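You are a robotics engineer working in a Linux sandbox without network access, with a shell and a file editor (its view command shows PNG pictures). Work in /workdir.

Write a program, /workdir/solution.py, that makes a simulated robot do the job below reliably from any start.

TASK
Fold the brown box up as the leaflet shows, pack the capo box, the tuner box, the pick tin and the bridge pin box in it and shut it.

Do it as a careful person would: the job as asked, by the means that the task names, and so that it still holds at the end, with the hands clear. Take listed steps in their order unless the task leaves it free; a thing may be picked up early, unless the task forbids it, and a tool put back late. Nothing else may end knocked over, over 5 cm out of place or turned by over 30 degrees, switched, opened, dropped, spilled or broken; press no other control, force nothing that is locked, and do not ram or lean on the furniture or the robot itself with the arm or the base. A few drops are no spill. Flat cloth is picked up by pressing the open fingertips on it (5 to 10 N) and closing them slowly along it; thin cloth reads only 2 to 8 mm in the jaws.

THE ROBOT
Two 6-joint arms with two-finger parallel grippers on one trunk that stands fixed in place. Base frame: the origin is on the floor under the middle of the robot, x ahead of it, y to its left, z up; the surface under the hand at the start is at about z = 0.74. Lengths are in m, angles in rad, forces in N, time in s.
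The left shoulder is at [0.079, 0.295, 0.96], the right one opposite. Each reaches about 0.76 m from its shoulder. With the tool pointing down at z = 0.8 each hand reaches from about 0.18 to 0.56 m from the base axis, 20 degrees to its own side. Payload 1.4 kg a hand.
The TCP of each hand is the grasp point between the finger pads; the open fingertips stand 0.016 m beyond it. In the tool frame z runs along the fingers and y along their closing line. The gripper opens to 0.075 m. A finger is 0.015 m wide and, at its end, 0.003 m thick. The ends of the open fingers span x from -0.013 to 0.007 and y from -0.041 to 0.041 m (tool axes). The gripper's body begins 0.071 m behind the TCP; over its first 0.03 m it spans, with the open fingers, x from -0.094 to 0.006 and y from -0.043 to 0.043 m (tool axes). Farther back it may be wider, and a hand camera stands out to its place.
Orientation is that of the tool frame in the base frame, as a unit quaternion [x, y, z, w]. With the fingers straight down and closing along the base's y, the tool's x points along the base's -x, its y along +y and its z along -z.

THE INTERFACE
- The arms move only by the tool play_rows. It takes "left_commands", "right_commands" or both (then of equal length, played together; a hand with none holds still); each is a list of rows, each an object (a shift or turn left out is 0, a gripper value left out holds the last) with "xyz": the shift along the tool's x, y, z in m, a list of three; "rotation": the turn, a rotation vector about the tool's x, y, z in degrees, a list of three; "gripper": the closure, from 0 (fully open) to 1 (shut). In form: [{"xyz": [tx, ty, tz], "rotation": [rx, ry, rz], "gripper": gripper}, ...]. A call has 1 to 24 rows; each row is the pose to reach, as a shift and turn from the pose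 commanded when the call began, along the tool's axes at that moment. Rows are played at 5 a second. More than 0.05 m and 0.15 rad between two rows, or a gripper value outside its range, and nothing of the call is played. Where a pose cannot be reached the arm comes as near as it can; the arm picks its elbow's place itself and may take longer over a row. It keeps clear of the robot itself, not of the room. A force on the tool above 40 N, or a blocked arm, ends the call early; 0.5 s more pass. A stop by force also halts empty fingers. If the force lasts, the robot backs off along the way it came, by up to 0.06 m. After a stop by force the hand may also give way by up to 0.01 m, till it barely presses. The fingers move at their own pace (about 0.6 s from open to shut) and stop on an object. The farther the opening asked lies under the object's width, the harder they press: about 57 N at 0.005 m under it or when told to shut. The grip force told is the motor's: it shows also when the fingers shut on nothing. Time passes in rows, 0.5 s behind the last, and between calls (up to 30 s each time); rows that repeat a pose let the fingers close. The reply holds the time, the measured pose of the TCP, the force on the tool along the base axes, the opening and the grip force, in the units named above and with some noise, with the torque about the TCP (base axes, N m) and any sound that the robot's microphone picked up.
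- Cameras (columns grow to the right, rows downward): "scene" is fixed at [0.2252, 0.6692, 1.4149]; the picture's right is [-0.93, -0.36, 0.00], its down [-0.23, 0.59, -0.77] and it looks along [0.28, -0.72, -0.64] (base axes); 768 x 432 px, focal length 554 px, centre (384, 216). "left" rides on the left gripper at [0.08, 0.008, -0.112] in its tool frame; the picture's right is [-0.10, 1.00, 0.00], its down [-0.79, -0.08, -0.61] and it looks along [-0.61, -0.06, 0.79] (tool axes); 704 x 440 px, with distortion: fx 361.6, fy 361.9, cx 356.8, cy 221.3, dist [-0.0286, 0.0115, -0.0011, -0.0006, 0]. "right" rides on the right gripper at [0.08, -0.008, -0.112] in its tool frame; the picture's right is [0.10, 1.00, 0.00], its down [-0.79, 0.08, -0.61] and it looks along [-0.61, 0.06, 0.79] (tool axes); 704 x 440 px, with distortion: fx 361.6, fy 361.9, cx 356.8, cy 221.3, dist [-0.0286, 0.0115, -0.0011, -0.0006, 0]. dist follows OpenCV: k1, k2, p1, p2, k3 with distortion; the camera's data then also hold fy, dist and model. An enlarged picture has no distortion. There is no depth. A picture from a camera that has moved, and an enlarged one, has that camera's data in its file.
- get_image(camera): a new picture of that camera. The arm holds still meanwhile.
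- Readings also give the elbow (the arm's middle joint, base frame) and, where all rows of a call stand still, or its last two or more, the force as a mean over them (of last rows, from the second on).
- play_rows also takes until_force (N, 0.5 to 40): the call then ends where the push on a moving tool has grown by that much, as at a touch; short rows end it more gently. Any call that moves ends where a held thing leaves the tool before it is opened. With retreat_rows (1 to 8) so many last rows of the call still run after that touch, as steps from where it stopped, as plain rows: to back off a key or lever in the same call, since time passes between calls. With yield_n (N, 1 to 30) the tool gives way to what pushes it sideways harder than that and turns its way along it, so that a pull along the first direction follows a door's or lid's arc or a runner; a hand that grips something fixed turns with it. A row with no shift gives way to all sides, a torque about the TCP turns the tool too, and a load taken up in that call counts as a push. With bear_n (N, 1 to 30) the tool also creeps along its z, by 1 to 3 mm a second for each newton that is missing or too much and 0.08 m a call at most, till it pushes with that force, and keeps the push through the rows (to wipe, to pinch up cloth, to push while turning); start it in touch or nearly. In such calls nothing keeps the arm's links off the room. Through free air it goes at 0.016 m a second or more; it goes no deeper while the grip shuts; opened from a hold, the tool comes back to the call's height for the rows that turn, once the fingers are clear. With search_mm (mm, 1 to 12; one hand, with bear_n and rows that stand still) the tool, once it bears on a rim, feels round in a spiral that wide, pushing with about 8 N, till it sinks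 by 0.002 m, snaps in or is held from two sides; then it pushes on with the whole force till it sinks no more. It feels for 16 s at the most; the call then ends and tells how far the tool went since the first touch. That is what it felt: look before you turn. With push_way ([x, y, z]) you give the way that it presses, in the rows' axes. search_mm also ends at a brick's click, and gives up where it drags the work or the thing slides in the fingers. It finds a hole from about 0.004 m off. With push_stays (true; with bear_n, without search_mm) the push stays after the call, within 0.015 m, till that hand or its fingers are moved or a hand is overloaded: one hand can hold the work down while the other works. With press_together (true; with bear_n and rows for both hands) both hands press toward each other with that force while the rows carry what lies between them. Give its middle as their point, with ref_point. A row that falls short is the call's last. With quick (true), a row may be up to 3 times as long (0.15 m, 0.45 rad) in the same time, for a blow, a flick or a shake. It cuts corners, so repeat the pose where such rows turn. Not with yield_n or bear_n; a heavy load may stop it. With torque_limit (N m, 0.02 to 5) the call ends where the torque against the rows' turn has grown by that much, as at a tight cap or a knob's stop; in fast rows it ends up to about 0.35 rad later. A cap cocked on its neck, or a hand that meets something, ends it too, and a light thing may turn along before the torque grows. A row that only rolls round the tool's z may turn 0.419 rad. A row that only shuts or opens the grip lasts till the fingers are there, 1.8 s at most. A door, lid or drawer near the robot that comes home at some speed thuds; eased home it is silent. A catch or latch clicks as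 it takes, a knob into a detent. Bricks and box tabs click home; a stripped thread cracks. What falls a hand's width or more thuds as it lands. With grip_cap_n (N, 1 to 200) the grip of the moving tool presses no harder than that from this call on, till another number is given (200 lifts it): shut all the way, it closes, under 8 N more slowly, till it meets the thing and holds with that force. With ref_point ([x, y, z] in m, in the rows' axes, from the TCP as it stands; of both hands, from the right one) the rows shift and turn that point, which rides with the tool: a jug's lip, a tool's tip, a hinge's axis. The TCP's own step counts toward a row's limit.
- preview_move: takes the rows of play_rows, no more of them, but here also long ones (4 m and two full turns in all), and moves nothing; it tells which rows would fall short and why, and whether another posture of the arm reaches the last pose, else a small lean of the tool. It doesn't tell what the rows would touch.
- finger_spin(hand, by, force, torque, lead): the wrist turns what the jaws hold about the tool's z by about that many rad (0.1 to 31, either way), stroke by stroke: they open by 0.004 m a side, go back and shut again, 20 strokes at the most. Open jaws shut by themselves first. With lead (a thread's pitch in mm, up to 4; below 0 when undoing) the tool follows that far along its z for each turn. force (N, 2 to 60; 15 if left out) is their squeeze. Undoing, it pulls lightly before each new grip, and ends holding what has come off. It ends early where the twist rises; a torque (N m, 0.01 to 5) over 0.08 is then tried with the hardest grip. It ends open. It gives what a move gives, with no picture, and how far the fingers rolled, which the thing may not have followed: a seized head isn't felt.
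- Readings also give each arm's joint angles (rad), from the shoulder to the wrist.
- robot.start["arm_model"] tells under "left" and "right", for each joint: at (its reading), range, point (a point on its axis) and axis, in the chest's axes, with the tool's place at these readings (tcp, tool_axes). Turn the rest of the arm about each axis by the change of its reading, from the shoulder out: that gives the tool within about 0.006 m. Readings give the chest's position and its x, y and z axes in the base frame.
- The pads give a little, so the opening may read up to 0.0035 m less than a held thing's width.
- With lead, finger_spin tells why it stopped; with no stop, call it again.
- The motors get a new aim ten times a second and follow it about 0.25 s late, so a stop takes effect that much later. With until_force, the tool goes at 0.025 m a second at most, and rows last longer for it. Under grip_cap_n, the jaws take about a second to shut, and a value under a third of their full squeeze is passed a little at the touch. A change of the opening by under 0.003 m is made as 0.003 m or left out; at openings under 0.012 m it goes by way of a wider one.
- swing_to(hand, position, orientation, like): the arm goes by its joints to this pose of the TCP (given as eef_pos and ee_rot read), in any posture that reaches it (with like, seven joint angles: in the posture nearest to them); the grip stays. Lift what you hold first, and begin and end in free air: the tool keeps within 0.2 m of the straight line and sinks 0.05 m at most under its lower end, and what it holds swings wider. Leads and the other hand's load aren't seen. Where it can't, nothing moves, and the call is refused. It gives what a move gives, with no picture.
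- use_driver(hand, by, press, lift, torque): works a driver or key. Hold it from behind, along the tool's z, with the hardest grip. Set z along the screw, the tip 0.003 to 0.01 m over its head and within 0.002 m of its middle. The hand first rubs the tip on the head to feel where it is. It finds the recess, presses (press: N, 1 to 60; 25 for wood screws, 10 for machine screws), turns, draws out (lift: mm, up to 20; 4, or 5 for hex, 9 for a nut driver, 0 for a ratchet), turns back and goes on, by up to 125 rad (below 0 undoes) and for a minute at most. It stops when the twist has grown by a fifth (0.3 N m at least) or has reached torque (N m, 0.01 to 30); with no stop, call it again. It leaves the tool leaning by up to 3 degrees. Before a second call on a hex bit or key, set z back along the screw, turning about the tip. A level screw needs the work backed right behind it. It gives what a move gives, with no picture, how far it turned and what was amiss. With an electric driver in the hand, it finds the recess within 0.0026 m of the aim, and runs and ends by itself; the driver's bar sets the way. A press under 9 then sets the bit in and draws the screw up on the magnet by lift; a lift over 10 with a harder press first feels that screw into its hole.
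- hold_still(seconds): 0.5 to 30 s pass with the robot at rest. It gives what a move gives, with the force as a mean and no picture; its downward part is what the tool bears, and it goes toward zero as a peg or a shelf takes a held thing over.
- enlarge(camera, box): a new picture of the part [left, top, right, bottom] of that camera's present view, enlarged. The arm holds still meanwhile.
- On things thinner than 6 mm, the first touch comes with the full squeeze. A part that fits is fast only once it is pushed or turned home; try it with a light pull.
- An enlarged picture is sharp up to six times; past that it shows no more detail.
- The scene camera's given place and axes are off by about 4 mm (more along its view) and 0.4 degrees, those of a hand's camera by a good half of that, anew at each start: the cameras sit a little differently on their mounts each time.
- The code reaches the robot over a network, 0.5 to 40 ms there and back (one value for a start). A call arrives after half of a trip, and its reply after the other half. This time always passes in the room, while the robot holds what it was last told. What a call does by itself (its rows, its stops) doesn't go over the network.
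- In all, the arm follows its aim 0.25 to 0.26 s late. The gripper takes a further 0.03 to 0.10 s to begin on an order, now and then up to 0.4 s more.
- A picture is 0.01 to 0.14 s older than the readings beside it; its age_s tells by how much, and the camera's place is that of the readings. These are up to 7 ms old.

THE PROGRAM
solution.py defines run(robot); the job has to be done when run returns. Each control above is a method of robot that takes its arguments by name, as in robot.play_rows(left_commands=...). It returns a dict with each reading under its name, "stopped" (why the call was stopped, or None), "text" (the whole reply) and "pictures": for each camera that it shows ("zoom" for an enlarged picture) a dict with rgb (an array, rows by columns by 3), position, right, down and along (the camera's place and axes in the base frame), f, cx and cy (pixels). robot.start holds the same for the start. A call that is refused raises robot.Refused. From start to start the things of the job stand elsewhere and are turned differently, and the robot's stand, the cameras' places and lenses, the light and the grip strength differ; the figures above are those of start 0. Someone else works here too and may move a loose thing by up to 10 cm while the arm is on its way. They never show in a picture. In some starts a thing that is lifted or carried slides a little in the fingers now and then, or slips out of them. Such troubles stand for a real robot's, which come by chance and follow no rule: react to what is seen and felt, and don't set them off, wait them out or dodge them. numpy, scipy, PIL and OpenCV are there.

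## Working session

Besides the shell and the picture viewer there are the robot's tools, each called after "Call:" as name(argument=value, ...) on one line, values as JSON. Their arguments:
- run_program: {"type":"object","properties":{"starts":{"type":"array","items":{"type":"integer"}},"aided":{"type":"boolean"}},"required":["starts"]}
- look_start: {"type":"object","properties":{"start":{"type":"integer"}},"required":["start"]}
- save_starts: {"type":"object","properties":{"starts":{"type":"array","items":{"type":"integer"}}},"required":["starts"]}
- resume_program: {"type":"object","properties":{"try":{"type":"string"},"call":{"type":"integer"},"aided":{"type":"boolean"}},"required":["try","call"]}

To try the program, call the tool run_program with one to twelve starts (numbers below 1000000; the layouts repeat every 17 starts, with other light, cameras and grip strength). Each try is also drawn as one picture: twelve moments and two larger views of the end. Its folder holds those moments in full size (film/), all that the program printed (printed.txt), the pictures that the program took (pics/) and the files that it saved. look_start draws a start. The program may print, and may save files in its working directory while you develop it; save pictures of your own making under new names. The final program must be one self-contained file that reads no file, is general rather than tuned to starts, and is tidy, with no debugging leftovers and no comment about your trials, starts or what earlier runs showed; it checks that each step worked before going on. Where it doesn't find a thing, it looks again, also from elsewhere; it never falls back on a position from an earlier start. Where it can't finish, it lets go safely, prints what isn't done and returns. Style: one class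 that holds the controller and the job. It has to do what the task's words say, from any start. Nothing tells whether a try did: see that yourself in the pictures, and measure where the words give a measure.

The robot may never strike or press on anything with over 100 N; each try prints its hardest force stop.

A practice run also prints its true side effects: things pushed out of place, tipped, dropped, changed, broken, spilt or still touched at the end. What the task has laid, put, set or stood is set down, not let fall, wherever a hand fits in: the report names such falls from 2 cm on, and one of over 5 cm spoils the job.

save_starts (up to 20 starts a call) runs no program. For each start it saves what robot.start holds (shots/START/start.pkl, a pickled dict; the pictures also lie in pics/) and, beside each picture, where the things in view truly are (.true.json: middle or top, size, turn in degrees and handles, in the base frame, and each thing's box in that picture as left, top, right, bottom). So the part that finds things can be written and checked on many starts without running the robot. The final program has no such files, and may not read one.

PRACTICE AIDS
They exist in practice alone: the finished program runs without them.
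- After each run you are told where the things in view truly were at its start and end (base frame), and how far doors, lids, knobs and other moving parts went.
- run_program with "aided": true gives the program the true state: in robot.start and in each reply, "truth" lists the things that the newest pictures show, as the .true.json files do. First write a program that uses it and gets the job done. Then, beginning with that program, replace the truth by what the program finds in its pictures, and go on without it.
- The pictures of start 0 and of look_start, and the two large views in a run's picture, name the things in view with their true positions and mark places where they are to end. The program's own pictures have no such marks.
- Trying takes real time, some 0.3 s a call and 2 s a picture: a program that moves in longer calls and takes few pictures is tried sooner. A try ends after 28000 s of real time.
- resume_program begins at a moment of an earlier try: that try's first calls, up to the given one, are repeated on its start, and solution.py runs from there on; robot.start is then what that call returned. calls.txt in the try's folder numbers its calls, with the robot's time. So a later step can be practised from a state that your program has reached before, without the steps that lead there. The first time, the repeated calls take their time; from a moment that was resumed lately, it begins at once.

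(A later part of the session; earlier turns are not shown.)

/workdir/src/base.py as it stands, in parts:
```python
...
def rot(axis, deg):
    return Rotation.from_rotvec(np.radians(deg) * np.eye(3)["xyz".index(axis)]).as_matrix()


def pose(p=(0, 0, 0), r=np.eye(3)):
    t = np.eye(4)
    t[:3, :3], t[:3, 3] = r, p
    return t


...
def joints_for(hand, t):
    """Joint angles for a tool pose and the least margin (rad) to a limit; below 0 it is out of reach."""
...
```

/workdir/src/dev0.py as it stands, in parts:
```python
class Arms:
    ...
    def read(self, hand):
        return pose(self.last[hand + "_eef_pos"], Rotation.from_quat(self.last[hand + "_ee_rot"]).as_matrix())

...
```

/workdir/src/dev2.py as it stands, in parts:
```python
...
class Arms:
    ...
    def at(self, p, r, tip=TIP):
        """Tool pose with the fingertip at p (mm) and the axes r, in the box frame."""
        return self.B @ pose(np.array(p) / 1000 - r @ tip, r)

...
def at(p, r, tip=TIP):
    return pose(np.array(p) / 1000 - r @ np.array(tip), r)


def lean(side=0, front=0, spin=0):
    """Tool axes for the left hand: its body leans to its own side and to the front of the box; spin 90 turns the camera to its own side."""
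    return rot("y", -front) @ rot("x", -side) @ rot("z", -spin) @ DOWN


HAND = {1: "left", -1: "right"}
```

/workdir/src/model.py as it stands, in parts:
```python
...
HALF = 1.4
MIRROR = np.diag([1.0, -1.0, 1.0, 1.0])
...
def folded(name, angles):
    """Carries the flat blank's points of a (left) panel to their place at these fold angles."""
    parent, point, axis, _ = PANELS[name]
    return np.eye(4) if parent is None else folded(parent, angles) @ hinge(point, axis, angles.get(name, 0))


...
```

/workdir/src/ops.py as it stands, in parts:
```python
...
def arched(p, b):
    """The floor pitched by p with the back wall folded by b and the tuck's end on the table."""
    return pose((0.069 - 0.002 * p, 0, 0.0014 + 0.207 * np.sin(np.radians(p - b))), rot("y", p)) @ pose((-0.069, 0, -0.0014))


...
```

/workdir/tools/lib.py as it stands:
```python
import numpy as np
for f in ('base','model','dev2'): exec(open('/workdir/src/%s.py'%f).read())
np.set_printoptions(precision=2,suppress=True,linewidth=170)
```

```bash
cd /workdir; cat > tmp/k.py <<'E'
exec(open('/workdir/tools/lib.py').read()); exec(open('/workdir/src/ops.py').read())
def pg(f,t,sig,v,spin=90): return folded("inner", {"front": f, "top": t}) @ at((-142, v, HALF), rot("y", -90) @ lean(sig, 0, spin))
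for box in ((.40,.05,6),(.40,0,0),(.39,-.08,-10),(.39,-.08,15),(.40,.08,-10)):
    B=pose((box[0],box[1],.74),rot('z',box[2]))
    for s in (1,-1):
        out=[]
        for sig in (22,40,55):
            r=[]
            for T in (B@arched(32,0),B@arched(48,48)):
                t=pg(0,0,sig,55); r.append(joints_for(HAND[s],T@(t if s>0 else MIRROR@t@MIRROR))[1])
            for tt in (0,25,45,65):
                t=pg(90,tt,sig,55); q,m=joints_for(HAND[s],B@(t if s>0 else MIRROR@t@MIRROR)); r.append(m)
            out.append(' '.join('%4.0f'%(x*100) for x in r))
        print(box,s,' | '.join(out), q)
E
python3 tmp/k.py
```

```text
(0.4, 0.05, 6) 1   55   46   91   53    3  -71 |   25   18   69   73   29  -29 |    7   -2   54   51   42   -2 [ 0.16  1.19  1.27  1.56  0.39 -1.28]
(0.4, 0.05, 6) -1   56   56   71   22  -43  -72 |   30   29   94   44    1  -64 |   14   12   69   51   27  -46 [ 0.39  1.61  0.37  2.    0.37 -1.23]
(0.4, 0, 0) 1   55   51   88   40  -14  -71 |   26   23   82   62   19  -63 |    9    4   67   51   41  -14 [ 0.28  1.31  1.    1.67  0.37 -1.24]
(0.4, 0, 0) -1   55   51   88   40  -14  -71 |   26   23   82   62   19  -63 |    9    4   67   51   41  -14 [ 0.28  1.31  1.    1.67  0.37 -1.24]
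(0.39, -0.08, -10) 1   57   59   63   14  -44  -72 |   32   33   86   36  -13  -64 |   17   17   68   51   19  -53 [ 0.46  1.67  0.24  2.07  0.37 -1.24]
(0.39, -0.08, -10) -1   52   46   79   60   14  -42 |   27   16   57   73   37  -15 |    8   -4   43   51   42    7 [ 0.08  1.11  1.46  1.46  0.39 -1.29]
(0.39, -0.08, 15) 1   50   71   67   40   15  -40 |   59   80   89   78   54   28 |   57   50   63   75   49   26 [ 0.47  0.89  1.89 -0.23  0.3   0.25]
(0.39, -0.08, 15) -1   18   17   65   25  -29  -82 |   18   16   44   25  -23  -82 |  -66  -31   21   20  -21  -82 [ 0.15  1.7   0.27  2.36  0.71 -1.64]
(0.4, 0.08, -10) 1   23   19   75   28  -27  -81 |   10   11   57   33  -17  -80 |   16   15   37   31  -12  -65 [ 0.13  1.56  0.55  2.19  0.65 -1.6 ]
(0.4, 0.08, -10) -1   54   84   64   31    2  -51 |   70   68   94   66   38    7 |   46   41   69   67   43   22 [ 0.45  0.98  1.62  0.3   0.25 -0.12]
```

```bash
cd /workdir; ls; ls src tools runs | head -150; wc -l src/*.py
```

```text
__pycache__
pics
runs
shots
solution.py
src
start0
tmp
tools
runs:
002_start1
003_start0
004_start0
005_start0
006_start0
007_start0
008_start0
009_start0
010_start0
011_start0
012_start0
013_start0
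014_start0
015_start0
016_start0
017_start0
018_start0
019_start0
020_start0
021_start0
022_start0
022_start11
022_start3
023_start0
024_start0
025_start0
026_start0
027_start0
028_start0
029_start0
030_start0
031_start0
032_start0
033_start0
034_start0
035_start0
036_start0
037_start0
038_start0
039_start0
040_start0
041_start0
042_start0
043_start0
044_start0
045_start0
046_start0
047_start0

src:
base.py
dev0.py
dev1.py
dev2.py
exp1.py
exp10.py
exp11.py
exp12.py
exp13.py
exp14.py
exp15.py
exp16.py
exp17.py
exp18.py
exp19.py
exp2.py
exp20.py
exp21.py
exp22.py
exp23.py
exp24.py
exp25.py
exp26.py
exp3.py
exp4.py
exp5.py
exp6.py
exp7.py
exp8.py
exp9.py
model.py
ops.py

tools:
cal0.py
calfit.py
calfit2.py
clearfit.py
dry.py
dryall.py
flatfit.py
grip.py
lagfit.py
leaf.py
lib.py
mk.sh
mont.py
top.py
   75 src/base.py
   55 src/dev0.py
  181 src/dev1.py
  236 src/dev2.py
   39 src/exp1.py
   64 src/exp10.py
   39 src/exp11.py
   41 src/exp12.py
   26 src/exp13.py
   17 src/exp14.py
   24 src/exp15.py
   24 src/exp16.py
   12 src/exp17.py
   24 src/exp18.py
   19 src/exp19.py
   33 src/exp2.py
   12 src/exp20.py
   24 src/exp21.py
    9 src/exp22.py
    9 src/exp23.py
   21 src/exp24.py
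    7 src/exp25.py
   15 src/exp26.py
   31 src/exp3.py
   41 src/exp4.py
   41 src/exp5.py
   30 src/exp6.py
   32 src/exp7.py
   39 src/exp8.py
   45 src/exp9.py
   84 src/model.py
  178 src/ops.py
 1527 total
```

```bash
cd /workdir; cat src/base.py src/model.py
```

```text
import numpy as np
import cv2
from scipy.spatial.transform import Rotation

SIDE = {"left": 1, "right": -1}
DOWN = np.diag([-1.0, 1.0, -1.0])
LIMITS = np.array([[-2.583, 3.019], [-1.536, 2.059], [0.035, 3.054], [-1.536, 1.536], [0.035, 3.107], [-2.059, 2.059]])


def rot(axis, deg):
    return Rotation.from_rotvec(np.radians(deg) * np.eye(3)["xyz".index(axis)]).as_matrix()


def pose(p=(0, 0, 0), r=np.eye(3)):
    t = np.eye(4)
    t[:3, :3], t[:3, 3] = r, p
    return t


def inv(t):
    return pose(-t[:3, :3].T @ t[:3, 3], t[:3, :3].T)


def carry(t, pts):
    return np.asarray(pts, float) @ t[:3, :3].T + t[:3, 3]


def rotvec(r):
    return Rotation.from_matrix(r).as_rotvec()


def unit(v):
    v = np.asarray(v, float)
    return v / np.linalg.norm(v)


def blend(a, b, s):
    r = a[:3, :3] @ Rotation.from_rotvec(s * rotvec(a[:3, :3].T @ b[:3, :3])).as_matrix()
    return pose(a[:3, 3] + s * (b[:3, 3] - a[:3, 3]), r)


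def aim(z, x):
    """Tool axes with the fingers along z and the camera's side as near to x as can be."""
    z = unit(z)
    y = unit(np.cross(z, x))
    return np.column_stack([np.cross(y, z), y, z])


def links(hand, q):
    """Frames of the arm's links (upper arm, forearm, wrist, hand, tool) for its six joint angles."""
    s, d = SIDE[hand], np.degrees(q)
    upper = pose((0.06, 0.3 * s, 0.96), rot("z", -s * d[0])) @ pose((0.02, 0, 0), rot("y", d[1]))
    fore = upper @ pose((0, 0, 0.264), rot("y", d[2] - 90))
    wrist = fore @ pose((0.245, 0, 0.06), rot("y", d[3] - 90))
    palm = wrist @ pose((0, 0, -0.074), rot("x", s * (d[4] - 90)))
    tool = palm @ pose(r=rot("z", s * d[5])) @ pose((-0.044, 0, -0.1663), DOWN)
    return upper, fore, wrist, palm, tool


def joints_for(hand, t):
    """Joint angles for a tool pose and the least margin (rad) to a limit; below 0 it is out of reach."""
    s = SIDE[hand]
    w = carry(t, (-0.044, 0, -0.1663)) - (0.06, 0.3 * s, 0.96)
    az = np.arctan2(w[1], w[0])
    m = rot("z", -np.degrees(az)) @ t[:3, :3] @ DOWN
    pitch, yaw, roll = np.arctan2(m[0, 2], m[2, 2]), -np.arcsin(np.clip(m[1, 2], -1, 1)), np.arctan2(m[1, 0], m[1, 1])
    x, z = np.hypot(w[0], w[1]) - 0.02 + 0.074 * np.sin(pitch), w[2] + 0.074 * np.cos(pitch)
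    a, b, d = 0.264, np.hypot(0.245, 0.06), np.hypot(x, z)
    c = (d * d - a * a - b * b) / (2 * a * b)
    bend = np.arccos(np.clip(c, -1, 1))
    shoulder = np.arctan2(x, z) - np.arctan2(b * np.sin(bend), a + b * np.cos(bend))
    elbow = bend + np.arctan2(0.06, 0.245)
    q = np.array([-s * az, shoulder, elbow, pitch + np.pi - shoulder - elbow, np.pi / 2 + s * yaw, s * roll])
    margin = min((q - LIMITS[:, 0]).min(), (LIMITS[:, 1] - q).min(), 5 * (a + b - 0.012 - d))
    return q, margin

# The blank in mm: u runs from the front to the lid, v to the left; hinges lie at mid thickness.
HALF = 1.4
MIRROR = np.diag([1.0, -1.0, 1.0, 1.0])
PANELS = {  # name: parent, point on the hinge, hinge axis, outline (left half, or the left one of a pair)
    "floor": (None, None, None, [(-69.1, 0), (-69.1, 86.5), (69, 86.5), (69, 0)]),
    "front": ("floor", (-69.1, 0), (0, 1), [(-69.1, 0), (-69.1, 86.6), (-114.1, 86.6), (-114.1, 0)]),
    "top": ("front", (-114.1, 0), (0, 1), [(-114.1, 0), (-114.1, 82.6), (-120.9, 82.6), (-120.9, 0)]),
    "inner": ("top", (-120.9, 0), (0, 1), [(-120.9, 0), (-120.9, 82.6), (-162.3, 79.7), (-162.3, 64.5), (-165.2, 63), (-165.2, 31), (-162.3, 29), (-162.3, 0)]),
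    "back": ("floor", (69, 0), (0, -1), [(69, 0), (69, 85.2), (114, 85.2), (114, 0)]),
    "lid": ("back", (114, 0), (0, -1), [(114, 0), (114, 81.8), (240, 81.8), (240, 0)]),
    "tuck": ("lid", (240, 0), (0, -1), [(240, 0), (240, 76.1), (276, 63.8), (276, 0)]),
    "side": ("floor", (0, 86.5), (1, 0), [(-65.7, 86.5), (-65.7, 130), (65.7, 130), (65.7, 86.5)]),
    "fear": ("side", (-65.7, 0), (0, 1), [(-65.7, 88.7), (-123.3, 88.7), (-123.3, 118.2), (-103.5, 128.1), (-65.7, 128.1)]),
    "bear": ("side", (65.7, 0), (0, -1), [(65.7, 88.7), (117.1, 88.7), (117.1, 118.2), (97.3, 128.1), (65.7, 128.1)]),
    "wing": ("lid", (0, 81.8), (1, 0), [(119.7, 81.8), (121.4, 87.5), (126, 94.1), (134.3, 101.9), (145.7, 109.7), (159.2, 116.9), (219.2, 116.9), (233, 81.8)]),
}
FINGER = np.array([(15, -5, 2.5), (-12, -29, 6), (-33, -52, 14), (-44, -72, 20), (-52, -94, 24), (-62, -94, 24)])  # z, far edge, thickness


def hinge(point, axis, deg):
    p = np.array([*point, HALF]) / 1000
    r = Rotation.from_rotvec(np.radians(deg) * np.array([*axis, 0.0])).as_matrix()
    return pose(p - r @ p, r)


def folded(name, angles):
    """Carries the flat blank's points of a (left) panel to their place at these fold angles."""
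    parent, point, axis, _ = PANELS[name]
    return np.eye(4) if parent is None else folded(parent, angles) @ hinge(point, axis, angles.get(name, 0))


def outline(name):
    pts = np.array(PANELS[name][3], float)
    return np.vstack([pts[1:-1], pts[-2:0:-1] * (1, -1)]) if pts[0, 1] == 0 else pts


def finger_points(gap):
    """Points on the edges of both fingers, in the tool frame."""
    z = np.r_[np.arange(15, -33, -1.0), np.arange(-33, -63, -3.0)]
    far, thick = (np.interp(-z, -FINGER[:, 0], FINGER[:, k]) for k in (1, 2))
    return np.vstack([np.column_stack([x + 0 * z, s * (gap * 500 + t), z]) for s in (1, -1) for x in (6, far, (6 + far) / 2) for t in (0 * z, thick)]) / 1000


def inside(poly, pts):
    from_, to = poly, np.roll(poly, -1, 0)
    x, y = pts[:, :1], pts[:, 1:2]
    crosses = ((from_[:, 1] > y) != (to[:, 1] > y)) & (x < from_[:, 0] + (y - from_[:, 1]) * (to[:, 0] - from_[:, 0]) / (to[:, 1] - from_[:, 1] + 1e-12))
    return crosses.sum(1) % 2 == 1


def against(name, angles, spot, r, gap=0.0, finger=0, clear=0.0, face=-1):
    """Tool pose with a fingertip over the spot (flat mm) of a panel and the finger just touching its outer (-1) or inner (1) face."""
    f = folded(name, angles)
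    local = f[:3, :3].T @ r
    tip = np.array([0.0005, finger * (gap / 2 + 0.001), 0.015])
    pts = finger_points(gap)
    pts = ((pts[pts[:, 1] * finger >= 0] - tip) @ local.T) * 1000 + (*spot, 0)
    near = pts[inside(outline(name), pts)]
    lift = HALF + face * (HALF + clear - (face * near[:, 2]).min() if len(near) else HALF + clear)
    return f @ pose(np.array([*spot, lift]) / 1000 - local @ tip, local)


# Capsules round the arm: link, two ends (mm), radius, and whether it rides on a finger.
SHELL = [(4, (3, 1, 12), (0, 12, -52), 8, 1), (4, (-3, 1, 12), (-88, 12, -52), 8, 1), (4, (2, 12, -62), (-90, 12, -62), 14, 1),
         (4, (-44, -22, -80), (-44, 22, -80), 26, 0), (4, (-44, 0, -95), (-44, 0, -170), 32, 0), (4, (-44, 0, -123), (80, 0, -121), 9, 0),
         (4, (86, 0, -119), (88, 0, -122), 22, 0), (2, (-8, 0, 0), (9, 0, -60), 46, 0), (2, (6, 0, -50), (68, 0, -77), 37, 0), (1, (0, 0, 60), (250, 0, 62), 42, 0)]


def shell(hand, q, gap):
    frames = links(hand, q)
    parts = [(carry(frames[k], (np.array([a, b]) + (0, rides * gap * 500, 0)) * (1, s, 1) / 1000), r / 1000) for k, a, b, r, rides in SHELL for s in (1, -1)[:1 + rides]]
    return np.array([p[0] for p in parts]), np.array([p[1] for p in parts])


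def apart(one, two):
    """Least distance between two sets of capsules."""
    (a, ra), (b, rb) = one, two
    u, v, w = (a[:, 1] - a[:, 0])[:, None], (b[:, 1] - b[:, 0])[None], a[:, None, 0] - b[None, :, 0]
    uu, uv, vv, uw, vw = ((x * y).sum(-1) for x, y in ((u, u), (u, v), (v, v), (u, w), (v, w)))
    s = np.clip((uv * vw - vv * uw) / (uu * vv - uv * uv + 1e-14), 0, 1)
    t = np.clip((uv * s + vw) / vv, 0, 1)
    s = np.clip((uv * t - uw) / uu, 0, 1)
    return (np.linalg.norm(w + s[..., None] * u - t[..., None] * v, axis=-1) - ra[:, None] - rb).min()
```

```bash
cd /workdir; cat src/dev2.py; cat src/ops.py
```

```text
STICK = np.radians([[0.26, 0.33, 0.75, 0.57, 0.55, 0.62], [0, 0.09, 0, 0.3, 0.9, 0]])
SAG = np.radians([[0.05, 0.15, -0.08, -0.1, 0.05, 0.05], [0, -0.03, 0, 0, -0.4, 0]])
LASH = np.radians([-0.17, -0.06, -0.02, -0.05, -0.04, -0.03])
FLEX = np.radians([0, 0.1, 0.05, 0.5, 0.4, 0])
GAIN = np.array([80, 80, 80, 10, 10, 10.0])
TIP = np.array([0.0005, 0, 0.015])
CAL0 = {'left': [[0.01275, -0.02509, 0.00631, 0.02494, 0.02654, -0.01897], [-5e-05, -0.00113, 0.00199, 0.00314, -0.00107, -0.00063], [0.00971, -0.0019, -0.00374, 0.0, -0.0, -0.0]], 'right': [[0.00687, -0.02951, 0.00623, -0.00826, 0.03288, -0.04183], [0.00081, -0.00036, -0.00152, 0.00329, -0.00371, -0.00402], [0.00022, 0.00516, -0.00303, -0.0, -0.0, 0.0]]}


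def axes(hand, q):
    """Points on the six joint axes and their directions."""
    s = SIDE[hand]
    upper, fore, wrist, palm, tool = links(hand, q)
    points = np.array([(0.06, 0.3 * s, 0.96), upper[:3, 3], fore[:3, 3], wrist[:3, 3], palm[:3, 3], palm[:3, 3]])
    return points, np.array([(0, 0, -s), upper[:3, 1], upper[:3, 1], upper[:3, 1], s * palm[:3, 0], s * palm[:3, 2]])


def jacobian(hand, q, point):
    points, dirs = axes(hand, q)
    return np.cross(dirs, point - points).T


def weight(hand, q):
    """Torque of the arm's own weight about each joint."""
    torque = np.zeros(6)
    parts = ((1.47, (0, 0, 0.13)), (0.98, (0.12, 0, 0.05)), (0.47, (0.03, 0, -0.05)), (0.4, (0, 0, 0)), (0.7, (-0.04, 0, -0.09)))
    points, dirs = axes(hand, q)
    for i, (frame, (mass, middle)) in enumerate(zip(links(hand, q), parts)):
        torque[:i + 2] -= 9.81 * mass * np.cross(dirs, carry(frame, middle) - points)[:i + 2, 2]
    return torque


def within(hand, q):
    """The tool pose at these joint angles, cut to what the arm can take."""
    return links(hand, np.clip(q, LIMITS[:, 0] + (0.01, 0.01, 0.55, 0.01, 0.05, 0.01), LIMITS[:, 1] - 0.01))[-1]


def off_plate(t, gap):
    """How far the hand stays from the zone round the robot's base plate."""
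    body = [(x, y, z) for x in (-0.094, 0.006) for y in (-0.043, 0.043) for z in (-0.071, -0.1)] + [(x, y, -0.12 + z) for x in (0.066, 0.11) for y in (-0.02, 0.02) for z in (-0.02, 0.02)]
    p = carry(t, np.vstack([finger_points(gap)[::3], body]))
    return np.maximum(p[:, 0] - 0.166, p[:, 2] - 0.875).min()


class Arms:
    def __init__(self, robot):
        self.robot = robot
        self.last = robot.start
        self.cal = {h: np.array(CAL0[h]) for h in SIDE}
        self.cmd = {h: links(h, self.q(h))[-1] for h in SIDE}
        self.goal = {h: self.true(h) for h in SIDE}
        self.push = {h: np.zeros(3) for h in SIDE}
        self.gap = {h: self.last[h + "_finger_gap"] for h in SIDE}
        self.log = []

    def q(self, hand):
        return np.delete(np.array(self.last[hand + "_joint angles"]), 2)

    def lag(self, hand):
        return joints_for(hand, self.cmd[hand])[0] - self.q(hand)

    def true(self, hand):
        q, c, lag = self.q(hand), self.cal[hand], self.lag(hand)
        return pose(c[2, :3]) @ links(hand, q + c[0] + FLEX * weight(hand, q) + LASH * np.tanh(lag / 0.003))[-1]

    def motor(self, hand, t):
        c = self.cal[hand]
        q, margin = joints_for(hand, pose(-c[2, :3]) @ t)
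        return q - c[0] - FLEX * weight(hand, q), margin

    def swing(self, hand, t):
        q, m = self.motor(hand, t)
        if m < 0: print("swing out of reach", hand, q.round(2), m)
        c = links(hand, q)[-1]
        self.last = self.robot.swing_to(hand=hand, position=c[:3, 3].tolist(), orientation=Rotation.from_matrix(c[:3, :3]).as_quat().tolist(), like=np.insert(q, 2, 0).tolist())
        self.cmd[hand], self.goal[hand], self.push[hand] = c, t.copy(), np.zeros(3)

    def play(self, rows, gaps=None, **options):
        gaps, k = gaps or {}, 0
        while k < len(next(iter(rows.values()))):
            steps = [inv(r[k - 1] if k else self.cmd[h]) @ r[k] for h, r in rows.items()]
            if max(max(np.linalg.norm(d[:3, 3]) / 0.048, np.linalg.norm(rotvec(d[:3, :3])) / 0.147) for d in steps) < 1:
                k += 1
                continue
            for h, r in rows.items():
                r.insert(k, blend(r[k - 1] if k else self.cmd[h], r[k], 0.5))
            for g in gaps.values():
                g.insert(k, g[max(k - 1, 0)])
        i = 0
        while i < len(next(iter(rows.values()))):
            call = {}
            for h in rows:
                ds = [inv(self.cmd[h]) @ t for t in rows[h][i:i + 24]]
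                call[h + "_commands"] = [{"xyz": d[:3, 3].tolist(), "rotation": np.degrees(rotvec(d[:3, :3])).tolist()} for d in ds]
                if gaps and h in gaps:
                    for row, g in zip(call[h + "_commands"], gaps[h][i:i + 24]):
                        row["gripper"] = float(np.clip(1 - g / 0.075, 0, 1))
                self.cmd[h] = rows[h][i:i + 24][-1]
            self.last = self.robot.play_rows(**call, **options)
            if "short by" in self.last["text"]: raise SystemExit(print("  SHORT", [l for l in self.last["text"].split("\n") if "short" in l]))
            for l in self.last["text"].split("\n"):
                if any(w in l for w in ("click", "sound", "thud", "heard")): print("  >>", l)
            if self.last["stopped"]:
                print("  stopped:", self.last["stopped"][:70])
                for h in rows:
                    self.cmd[h] = links(h, self.q(h))[-1]
                if "left the tool" in self.last["stopped"]:
                    i += int(self.last["stopped"].split()[3]) - 1
                    return self.play({h: r[i:] for h, r in rows.items()}, {h: g[i:] for h, g in gaps.items()}, **options)
                if not options: raise SystemExit
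                for h in rows:
                    self.goal[h] = self.true(h)
                return False
            i += 24
        return True

    def move(self, step=0.015, turn=0.09, rest=0, **paths):
        """Each path is a list of way points: a pose, or a dict with pose, push (N) and gap (m)."""
        states = {}
        for h, path in paths.items():
            states[h] = [dict(pose=self.goal[h], push=np.resize(np.r_[self.push[h], 0, 0, 0], 6), gap=self.gap[h])]
            for w in path if isinstance(path, list) else [path]:
                states[h].append({**states[h][-1], **(w if isinstance(w, dict) else {"pose": w})})
                states[h][-1]["push"] = np.r_[states[h][-1]["push"], 0, 0, 0][:6]
        legs = max(len(p) for p in states.values())
        states = {h: p + [p[-1]] * (legs - len(p)) for h, p in states.items()}
        fine = {h: [] for h in states}
        for i in range(legs - 1):
            n = 1
            for p in states.values():
                d = inv(p[i]["pose"]) @ p[i + 1]["pose"]
                n = max(n, np.linalg.norm(d[:3, 3]) / step, np.linalg.norm(rotvec(d[:3, :3])) / turn, np.linalg.norm(np.subtract(p[i]["push"], p[i + 1]["push"])) / 2, abs(p[i]["gap"] - p[i + 1]["gap"]) / 0.025)
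            n = int(np.ceil(n - 1e-6))
            for h, p in states.items():
                for s in np.arange(1, n + 1) / n:
                    fine[h].append((blend(p[i]["pose"], p[i + 1]["pose"], s), (1 - s) * np.array(p[i]["push"]) + s * np.array(p[i + 1]["push"]), (1 - s) * p[i]["gap"] + s * p[i + 1]["gap"]))
        rows, gaps = {}, {}
        for h, way in fine.items():
            rows[h], before, lead, worst = [], self.q(h), np.zeros(6), 1
            for t, push, gap in way:
                q, margin = self.motor(h, t)
                worst = min(worst, margin)
                d = q - before
                lead = np.where(abs(d) > 0.0015, np.sign(d), 0.5 * lead)
                before = np.where(abs(d) > 0.0015, q, before)
                bend = (jacobian(h, q, carry(t, TIP)).T @ push[:3] + axes(h, q)[1] @ push[3:]) / GAIN
                load = weight(h, q)
                stick, held = STICK[0] + STICK[1] * abs(load), q + bend + SAG[0] + SAG[1] * load
                rows[h].append(within(h, held + lead * (0.9 * stick - LASH)))
            if worst < 0: print("  !! out of reach", h, round(worst, 3))
            rows[h] += [within(h, held + 0.6 * lead * stick)] * rest
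            if any(abs(w[2] - self.gap[h]) > 1e-6 for w in way):
                gaps[h] = [w[2] for w in way] + [way[-1][2]] * rest
            self.goal[h], self.push[h], self.gap[h] = way[-1]
        n = len(next(iter(rows.values())))
        c = [apart(*[shell(h, joints_for(h, fine[h][min(k, len(fine[h]) - 1)][0] if h in rows else self.goal[h])[0], gaps[h][k] if h in gaps else self.gap[h]) for h in SIDE]) for k in range(n)]
        self.log.append((min(c), min(joints_for(h, w[0])[1] for h in fine for w in fine[h]), min(off_plate(t, max(w[2] for w in fine[h])) for h in rows for t in rows[h])))
        if min(c) < 0.004: print("  !! arms close %.0f at row %d of %d" % (min(c) * 1000, np.argmin(c) + 1, n))
        return self.play(rows, gaps)

    def settle(self, *hands, tol=0.0008):
        for i in range(4):
            off = [h for h in hands if np.linalg.norm(carry(self.true(h), TIP) - carry(self.goal[h], TIP)) > tol]
            if not off: break
            self.move(**{h: {} for h in off}, rest=0)
        return i

    def tell(self, hand, label=""):
        t = inv(self.B) @ self.true(hand)
        e = carry(t, TIP) - carry(inv(self.B) @ self.goal[hand], TIP)
        print("%s %s tip %s err %s lag %s F %s" % (label, hand[0], (carry(t, TIP) * 1000).round(1), (e * 1000).round(1), np.degrees(self.lag(hand)).round(1), self.last[hand + "_force"]))

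    def state(self, label=""):
        out = []
        for t in self.last.get("truth", []):
            if t["name"] == "brown box":
                out.append("box %s %s tilt %s" % (t["centre"], t["yaw"], t["tilt"]))
            elif "now" in t:
                if abs(t["now"]) > 1: out.append("%s=%d" % ("".join(w[0] for w in t["name"].split()[2:]), round(t["now"])))
        print(label, "t=%.0f" % self.last["time"], " ".join(out[:1] + sorted(out[1:])))

    def at(self, p, r, tip=TIP):
        """Tool pose with the fingertip at p (mm) and the axes r, in the box frame."""
        return self.B @ pose(np.array(p) / 1000 - r @ tip, r)

    def sync(self):
        """Box frame from the truth (aided runs)."""
        T = {t["name"]: t for t in self.last["truth"]}
        b = T["brown box"]
        self.B = pose((*b["centre"][:2], 0.74), rot("z", b["yaw"] + 90))

    def P(self, s, t):
        """A pose of the box frame, mirrored for s = -1, in the base frame."""
        return self.B @ (t if s > 0 else MIRROR @ t @ MIRROR)

    def F(self, s, f):
        return (np.reshape(np.array(f) * (1, s, 1, s, 1, s)[:len(f)], (-1, 3)) @ self.B[:3, :3].T).ravel()

    def zoom(self, p=(0, 0, 20), w=300):
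        c = self.robot.start["pictures"]["scene"] if "scene" in self.robot.start["pictures"] else SCENE0
        d = carry(self.B, np.array(p) / 1000) - c["position"]; z = d @ c["along"]
        x, y = c["cx"] + c["f"] * (d @ c["right"]) / z, c["cy"] + c["f"] * (d @ c["down"]) / z
        x, y = np.clip(x, w / 2, 768 - w / 2), np.clip(y, w * .28, 432 - w * .28)
        self.last = {**self.last, **self.robot.enlarge(camera="scene", box=[int(x - w / 2), int(y - w * .28), int(x + w / 2), int(y + w * .28)])}

SCENE0 = {"position": np.array([0.2252, 0.6692, 1.4149]), "right": np.array([-0.9328, -0.3603, 0.0]), "down": np.array([-0.2297, 0.5947, -0.7705]), "along": np.array([0.2776, -0.7187, -0.6375]), "f": 553.6, "cx": 384.0, "cy": 216.0}


def save(a, name):
    if "dry" in a.last: return
    import pickle
    pickle.dump({k: v for k, v in vars(a).items() if k not in ("robot", "last")}, open("state_%s.pkl" % name, "wb"))
    print("saved", name, "at t=%.1f" % a.last["time"])


def load(a, path):
    import pickle
    vars(a).update(pickle.load(open("/workdir/runs/" + path, "rb")))


def angle(a, name):
    return ([t["now"] for t in a.last["truth"] if t["name"].endswith(name)] + [np.nan])[0]



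def at(p, r, tip=TIP):
    return pose(np.array(p) / 1000 - r @ np.array(tip), r)


def lean(side=0, front=0, spin=0):
    """Tool axes for the left hand: its body leans to its own side and to the front of the box; spin 90 turns the camera to its own side."""
    return rot("y", -front) @ rot("x", -side) @ rot("z", -spin) @ DOWN


HAND = {1: "left", -1: "right"}

EDGE = np.array([0.006, 0, 0.015])


def seesaw(a, s=1, top=45, u=-20):
    me, other = HAND[s], HAND[-s]
    hold = lambda z: a.P(-s, at((u, 102, z), lean(33, 0, 90), EDGE))
    pad = EDGE + (0, 0.0375, 0)
    def arc(ang, N=4.5, out=0, up=0):
        c, n, T = np.cos(np.radians(ang)), np.sin(np.radians(ang)), min(ang / 20, 1) * 1.8
        N = N and N + 4.5 * min(ang / 15, 1)
        return dict(pose=a.P(s, at((u, -86.5 + (216.5 + out) * c, (216.5 + out) * n + up), lean(6 - 0.25 * ang, 3 + 0.4 * ang), pad)), push=a.F(s, (0, -N * c - T * n, -N * n + T * c)) * (N > 0))
    a.swing(other, hold(60))
    a.swing(me, arc(0, 0, 8, 50)["pose"])
    a.move(**{other: hold(15), me: arc(0, 0, 7, 15)}, rest=1)
    a.move(**{other: [hold(3), dict(push=(0, 0, -22))], me: [arc(0, 0, 4), dict(push=(0, 0, -4))]}, step=0.006)
    a.move(**{me: dict(pose=arc(0)["pose"], push=a.F(s, (0, -4.5, -4)))}, step=0.002, rest=1)
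    a.move(**{me: [arc(x) for x in (0.5, 2, 5, 9, *range(13, top + 1, 4))]})
    a.state("seesaw top"); a.tell(me)
    a.move(**{me: [arc(x) for x in (top - 6, top - 12, top - 18, top - 24)]})
    a.state("seesaw back")
    a.move(**{me: [arc(top - 26, 0), arc(top - 26, 0, 25)]})
    a.state("seesaw")


def hold_floor(a, s, z, u=0, v=10):
    return dict(pose=a.P(s, at((u, v, z + 1), lean(31, 10, 0))), gap=0)



def normal(name, angles):
    return folded(name, angles)[:3, 2]


def side_up(a, s, tops, first=False):
    me, other = HAND[s], HAND[-s]
    def on(x, F=0):
        R, g = lean(np.interp(x, (15, 90, 140, 160), (52, 35, 30, 22)), 12), np.interp(x, (30, 70), (0.024, 0.013))
        t = against("side", {"side": x}, (0, 118), R, g, 1)
        t[2, 3] += max(0, 0.006 - carry(t, TIP + (0, g / 2, 0))[2])
        return dict(pose=a.P(s, t), push=a.F(s, F * normal("side", {"side": x})), gap=g)
    R, tip = lean(52, 12), TIP + (0, 0.013, 0)
    if first:
        a.move(**{me: [dict(pose=a.P(s, at((0, 150, 50), R, tip)), gap=0.024), a.P(s, at((0, 140, 12), R, tip)), a.P(s, at((0, 116, 10), R, tip))]}, turn=0.14)
        a.move(**{other: [dict(push=(0, 0, 0)), pose((0, 0, 0.05)) @ a.goal[other], hold_floor(a, -s, 55, v=22), hold_floor(a, -s, 3, v=22), dict(push=(0, 0, -20))]})
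        a.state("held"); a.sync()
    else:
        a.move(**{other: [hold_floor(a, -s, 70, v=22), hold_floor(a, -s, 12, v=22)], me: [dict(pose=a.P(s, at((0, 150, 70), R, tip)), gap=0.024), a.P(s, at((0, 138, 12), R, tip))]}, turn=0.14, step=0.025)
        a.move(**{other: [hold_floor(a, -s, 3, v=22), dict(push=(0, 0, -20))], me: [a.P(s, at((0, 135, 5), R, tip)), a.P(s, at((0, 120, 5), R, tip))]}, step=0.006)
        a.state("under")
    a.move(**{me: [on(x, 5) for x in range(34, 91, 8)] + [on(x, np.interp(x, (90, 130, 142), (5, 7, 11))) for x in np.linspace(98, 142, 5)]}, rest=1)
    a.state("top"); a.tell(me)
    for x, F in tops:
        a.move(**{me: [on(x, F)]}, rest=1); a.state("top %d" % x); a.tell(me)
    a.move(**{me: [on(x, max(0, x - 90) / 10) for x in (130, 115, 100, 88)] + [pose(a.F(s, (0, 0.015, 0.03))) @ on(85)["pose"]]})
    a.state("off")


def ear_on(a, s, name, x, F=0, side=86, clear=0.0, up=0):
    spin = np.interp(x, (0, 90, 150), (0, 50, 60) if name == "bear" else (105, 75, 60))
    ang = {"side": side, name: x}
    t = against(name, ang, (105 * (1 if name == "bear" else -1), 112), lean(*((8, 19) if name == "bear" else (6, 10)), spin), clear=clear)
    return dict(pose=pose((0, 0, up)) @ a.P(s, t), push=a.F(s, F * normal(name, ang)), gap=0)


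def tap(a, s, x, F=0, clear=0, up=0):
    t = against("side", {"side": x}, (0, 112), lean(8, 15), clear=clear)
    return dict(pose=pose((0, 0, up)) @ a.P(s, t), push=a.F(s, F * normal("side", {"side": x})), gap=0)


def ears(a, s):
    me = HAND[s]
    e = lambda *p, **k: ear_on(a, s, *p, **k)
    for name in ("fear", "bear"):
        a.move(**{me: [e(name, -40, clear=10, up=0.045), e(name, -40, clear=8)]}, turn=0.14, step=0.03)
        a.move(**{me: [e(name, x, np.interp(x, (-30, 20, 60, 160), (0.5, 1.5, 1.2, 1.3))) for x in np.linspace(-20, 160, 10)]}, turn=0.14, rest=1); a.state(name)
        a.move(**{me: [e(name, x) for x in (120, 95, 70)] + [e(name, 65, up=0.045)]}, turn=0.14, step=0.03)
    a.state("ears")
    a.move(**{me: [tap(a, s, 70, 0, 10, 0.04), tap(a, s, 70, 0, 8), tap(a, s, 92, 3)]}, turn=0.14, step=0.025, rest=1)
    a.move(**{me: [tap(a, s, 80, 0, 5), tap(a, s, 80, 0, 5, 0.05)]}, step=0.025); a.state("tapped")


def wall_grip(u, front, side=84, high=22):
    """Left tool pose that holds the side wall by its faces."""
    return folded("side", {"side": side}) @ at((u, 86.5 + high, HALF), rot("x", -90) @ lean(0, front))


def pitched(deg, slide=0):
    """The box turned about its front (deg > 0) or back crease."""
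    p = np.array([-0.069 * np.sign(deg), 0, 0.0014])
    return pose(p + (slide, 0, 0), rot("y", -deg)) @ pose(-p)


def back_off(t, d):
    return t @ pose((0, 0, -d))


def panel_grip(f, t, i, v=46):
    """Left tool pose that holds the inner wall by its faces."""
    return folded("inner", {"front": f, "top": t, "inner": i}) @ at((-142, v, HALF), rot("y", -90) @ lean(22, 0, 90))


def arched(p, b):
    """The floor pitched by p with the back wall folded by b and the tuck's end on the table."""
    return pose((0.069 - 0.002 * p, 0, 0.0014 + 0.207 * np.sin(np.radians(p - b))), rot("y", p)) @ pose((-0.069, 0, -0.0014))


def holding(a, s, side=89, p=0, b=0, push=(0, 0, 0)):
    return dict(pose=a.P(s, arched(p, b) @ wall_grip(40, 21, side)), push=a.F(s, push))


def crease_ends(a, s):
    me, other = HAND[s], HAND[-s]
    g = holding(a, s)["pose"]
    grip = arched(32, 0) @ panel_grip(0, 0, 0)
    a.move(**{me: [dict(pose=back_off(g, 0.06), gap=0.04), g]}, turn=0.14, step=0.025)
    a.move(**{me: [dict(gap=0)]}, rest=2); a.state("grip")
    a.move(**{me: [holding(a, s, p=p) for p in (10, 20, 32)]}, rest=1, step=0.02); a.state("pitched"); a.tell(me)
    a.move(**{other: [dict(pose=a.P(-s, pose((0, 0.08, 0)) @ back_off(grip, 0.05)), gap=0.06), a.P(-s, back_off(grip, 0.045)), a.P(-s, grip)]}, turn=0.14, step=0.03)
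    a.move(**{other: [dict(gap=0)]}, rest=2); a.state("panel"); print(a.last[other + "_finger_gap"])
    low = lambda f, t, i, *push, p=0, b=0: dict(pose=a.P(-s, arched(p, b) @ panel_grip(f, t, i)), push=a.F(-s, np.r_[push, np.zeros(6)][:6]))
    steps = ((34, 14), (41, 32), (48, 48))
    a.move(**{other: [low(0, 0, 0, 1, 0, 1.5, p=p, b=b) for p, b in steps], me: [holding(a, s, 89, p, b, (-1, 0, -4)) for p, b in steps]}, step=0.012, rest=1); a.state("back"); a.tell(other)
    def up(f, t, F, p=0, M=0):
        return low(f, t, 3, F * np.sin(np.radians(f + p)), 0, F * np.cos(np.radians(f + p)), 0, M, p=p, b=p)
    steps = ((40, 14), (27, 32), (13, 52), (0, 72))
    a.move(**{other: [up(f, 3, 3, p) for p, f in steps], me: [holding(a, s, 89, p, p, (-2, 0, -2 - 3 * (p == 0))) for p, f in steps]}, step=0.012); a.state("lowered"); a.tell(other)
    a.move(**{other: [up(88, 4, 3)], me: holding(a, s, push=(-2, 0, -12))}, rest=1); a.state("front"); a.tell(other)
    end = up(55, 0, 0)
    a.move(**{other: [end, dict(gap=0.04), {}, back_off(end["pose"], 0.04)]}); a.state("free")


def profile(f, t, i, h, c):
    """Outer points (u, z in m) of the front wall at h, its top corners, and of the inner wall at c from its crease."""
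    ang = {"front": f, "top": t, "inner": i}
    return np.array([carry(folded(n, ang), (u / 1000, 0, 0))[::2] for n, u in (("front", -69.1 - h), ("front", -114.1), ("top", -120.9), ("inner", -120.9 - c))])


def jaws(a, s, point, tilt, gap, push, v=42):
    """The rear fingertip's inner edge at (u, z)."""
    R = rot("y", -tilt) @ lean(18, 0, 90)
    return dict(pose=a.P(s, at((point[0] * 1000, v, point[1] * 1000), R, TIP + (0, gap / 2, 0))), gap=gap, push=a.F(s, np.r_[push[0], 0, -push[1], 0, push[2:], 0, 0][:6]))


def raising(a, s, f, F, clear=0):
    tilt = 35
    n = np.array([np.cos(np.radians(tilt)), np.sin(np.radians(tilt))])
    p = profile(f, 2, 57, 36, 0)
    way = np.radians(min(tilt, 90 - f))
    tip = p[0] + n * (((p[:3] - p[0]) @ n - (0.0025, 0.0035, 0.004)).min() - clear / 1000)
    tip += max(0, 0.008 - tip[1]) * np.array([-n[1] / n[0], 1])
    return jaws(a, s, tip, tilt, 0, (F * np.cos(way), -F * np.sin(way)))


def rolling(a, s, f, t, i, tilt, loose, push, c=30, clear=0):
    p = profile(f, t, i, 0, c)
    n = np.array([np.cos(np.radians(tilt)), np.sin(np.radians(tilt))])
    wall = np.array([np.sin(np.radians(f)), np.cos(np.radians(f))])
    d = np.radians(f + t + i)
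    tip = p[3] - (clear / 1000 + 0.0025 * max(0, np.sin(d - np.radians(tilt)))) * np.array([np.sin(d), np.cos(d)])
    return jaws(a, s, tip, tilt, max(0, (tip - p[0]) @ wall / (n @ wall) + loose / 1000), push)


def heard(a, me):
    print("    gap", a.last[me + "_finger_gap"], a.last[me + "_gripper_force"])


def roll_over(a, s):
    me, other = HAND[s], HAND[-s]
    first = rolling(a, s, 42, 0, 0, 25, 0, (0, 0), clear=8, c=32); first["gap"] = 0.03
    a.move(**{me: [{**first, "pose": pose((0, 0, 0.05)) @ first["pose"]}, first]}, turn=0.14, step=0.025); a.state("ready")
    save(a, "b")
    for f, t, i, tilt, loose, push in ((65, 2, 2, 15, 15, (1.5, -0.5)), (90, 4, 3, 15, 20, (3, 0.5)), (90, 15, 8, 20, 15, (5, 2.5)), (90, 35, 6, 25, 15, (3.8, 3.3)), (90, 65, 6, 25, 12, (1.8, 3.8)), (90, 95, 8, 22, 6, (0.5, 5)), (90, 108, 15, 20, 1, (0.5, 8)), (90, 105, 40, 16, 0, (1, 7)), (90, 92, 72, 10, -1, (2, 6, 0.05)), (90, 90, 90, 3, -2, (2, 6, 0.08))):
        a.move(**{me: [rolling(a, s, f, t, i, tilt, loose, push, c=32 if t + i < 130 else 28)]}, rest=1); a.state("roll %d %d" % (f, t + i)); heard(a, me)
    a.tell(me)
    a.move(**{me: dict(gap=0)}, rest=2); a.state("squeezed"); heard(a, me)
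    a.move(**{me: [dict(push=(0, 0, 0), gap=0.03), {}, pose((0, 0, 0.06)) @ a.goal[me]]}); a.state("open")
    a.zoom((-60, 0, 30), 200)
```

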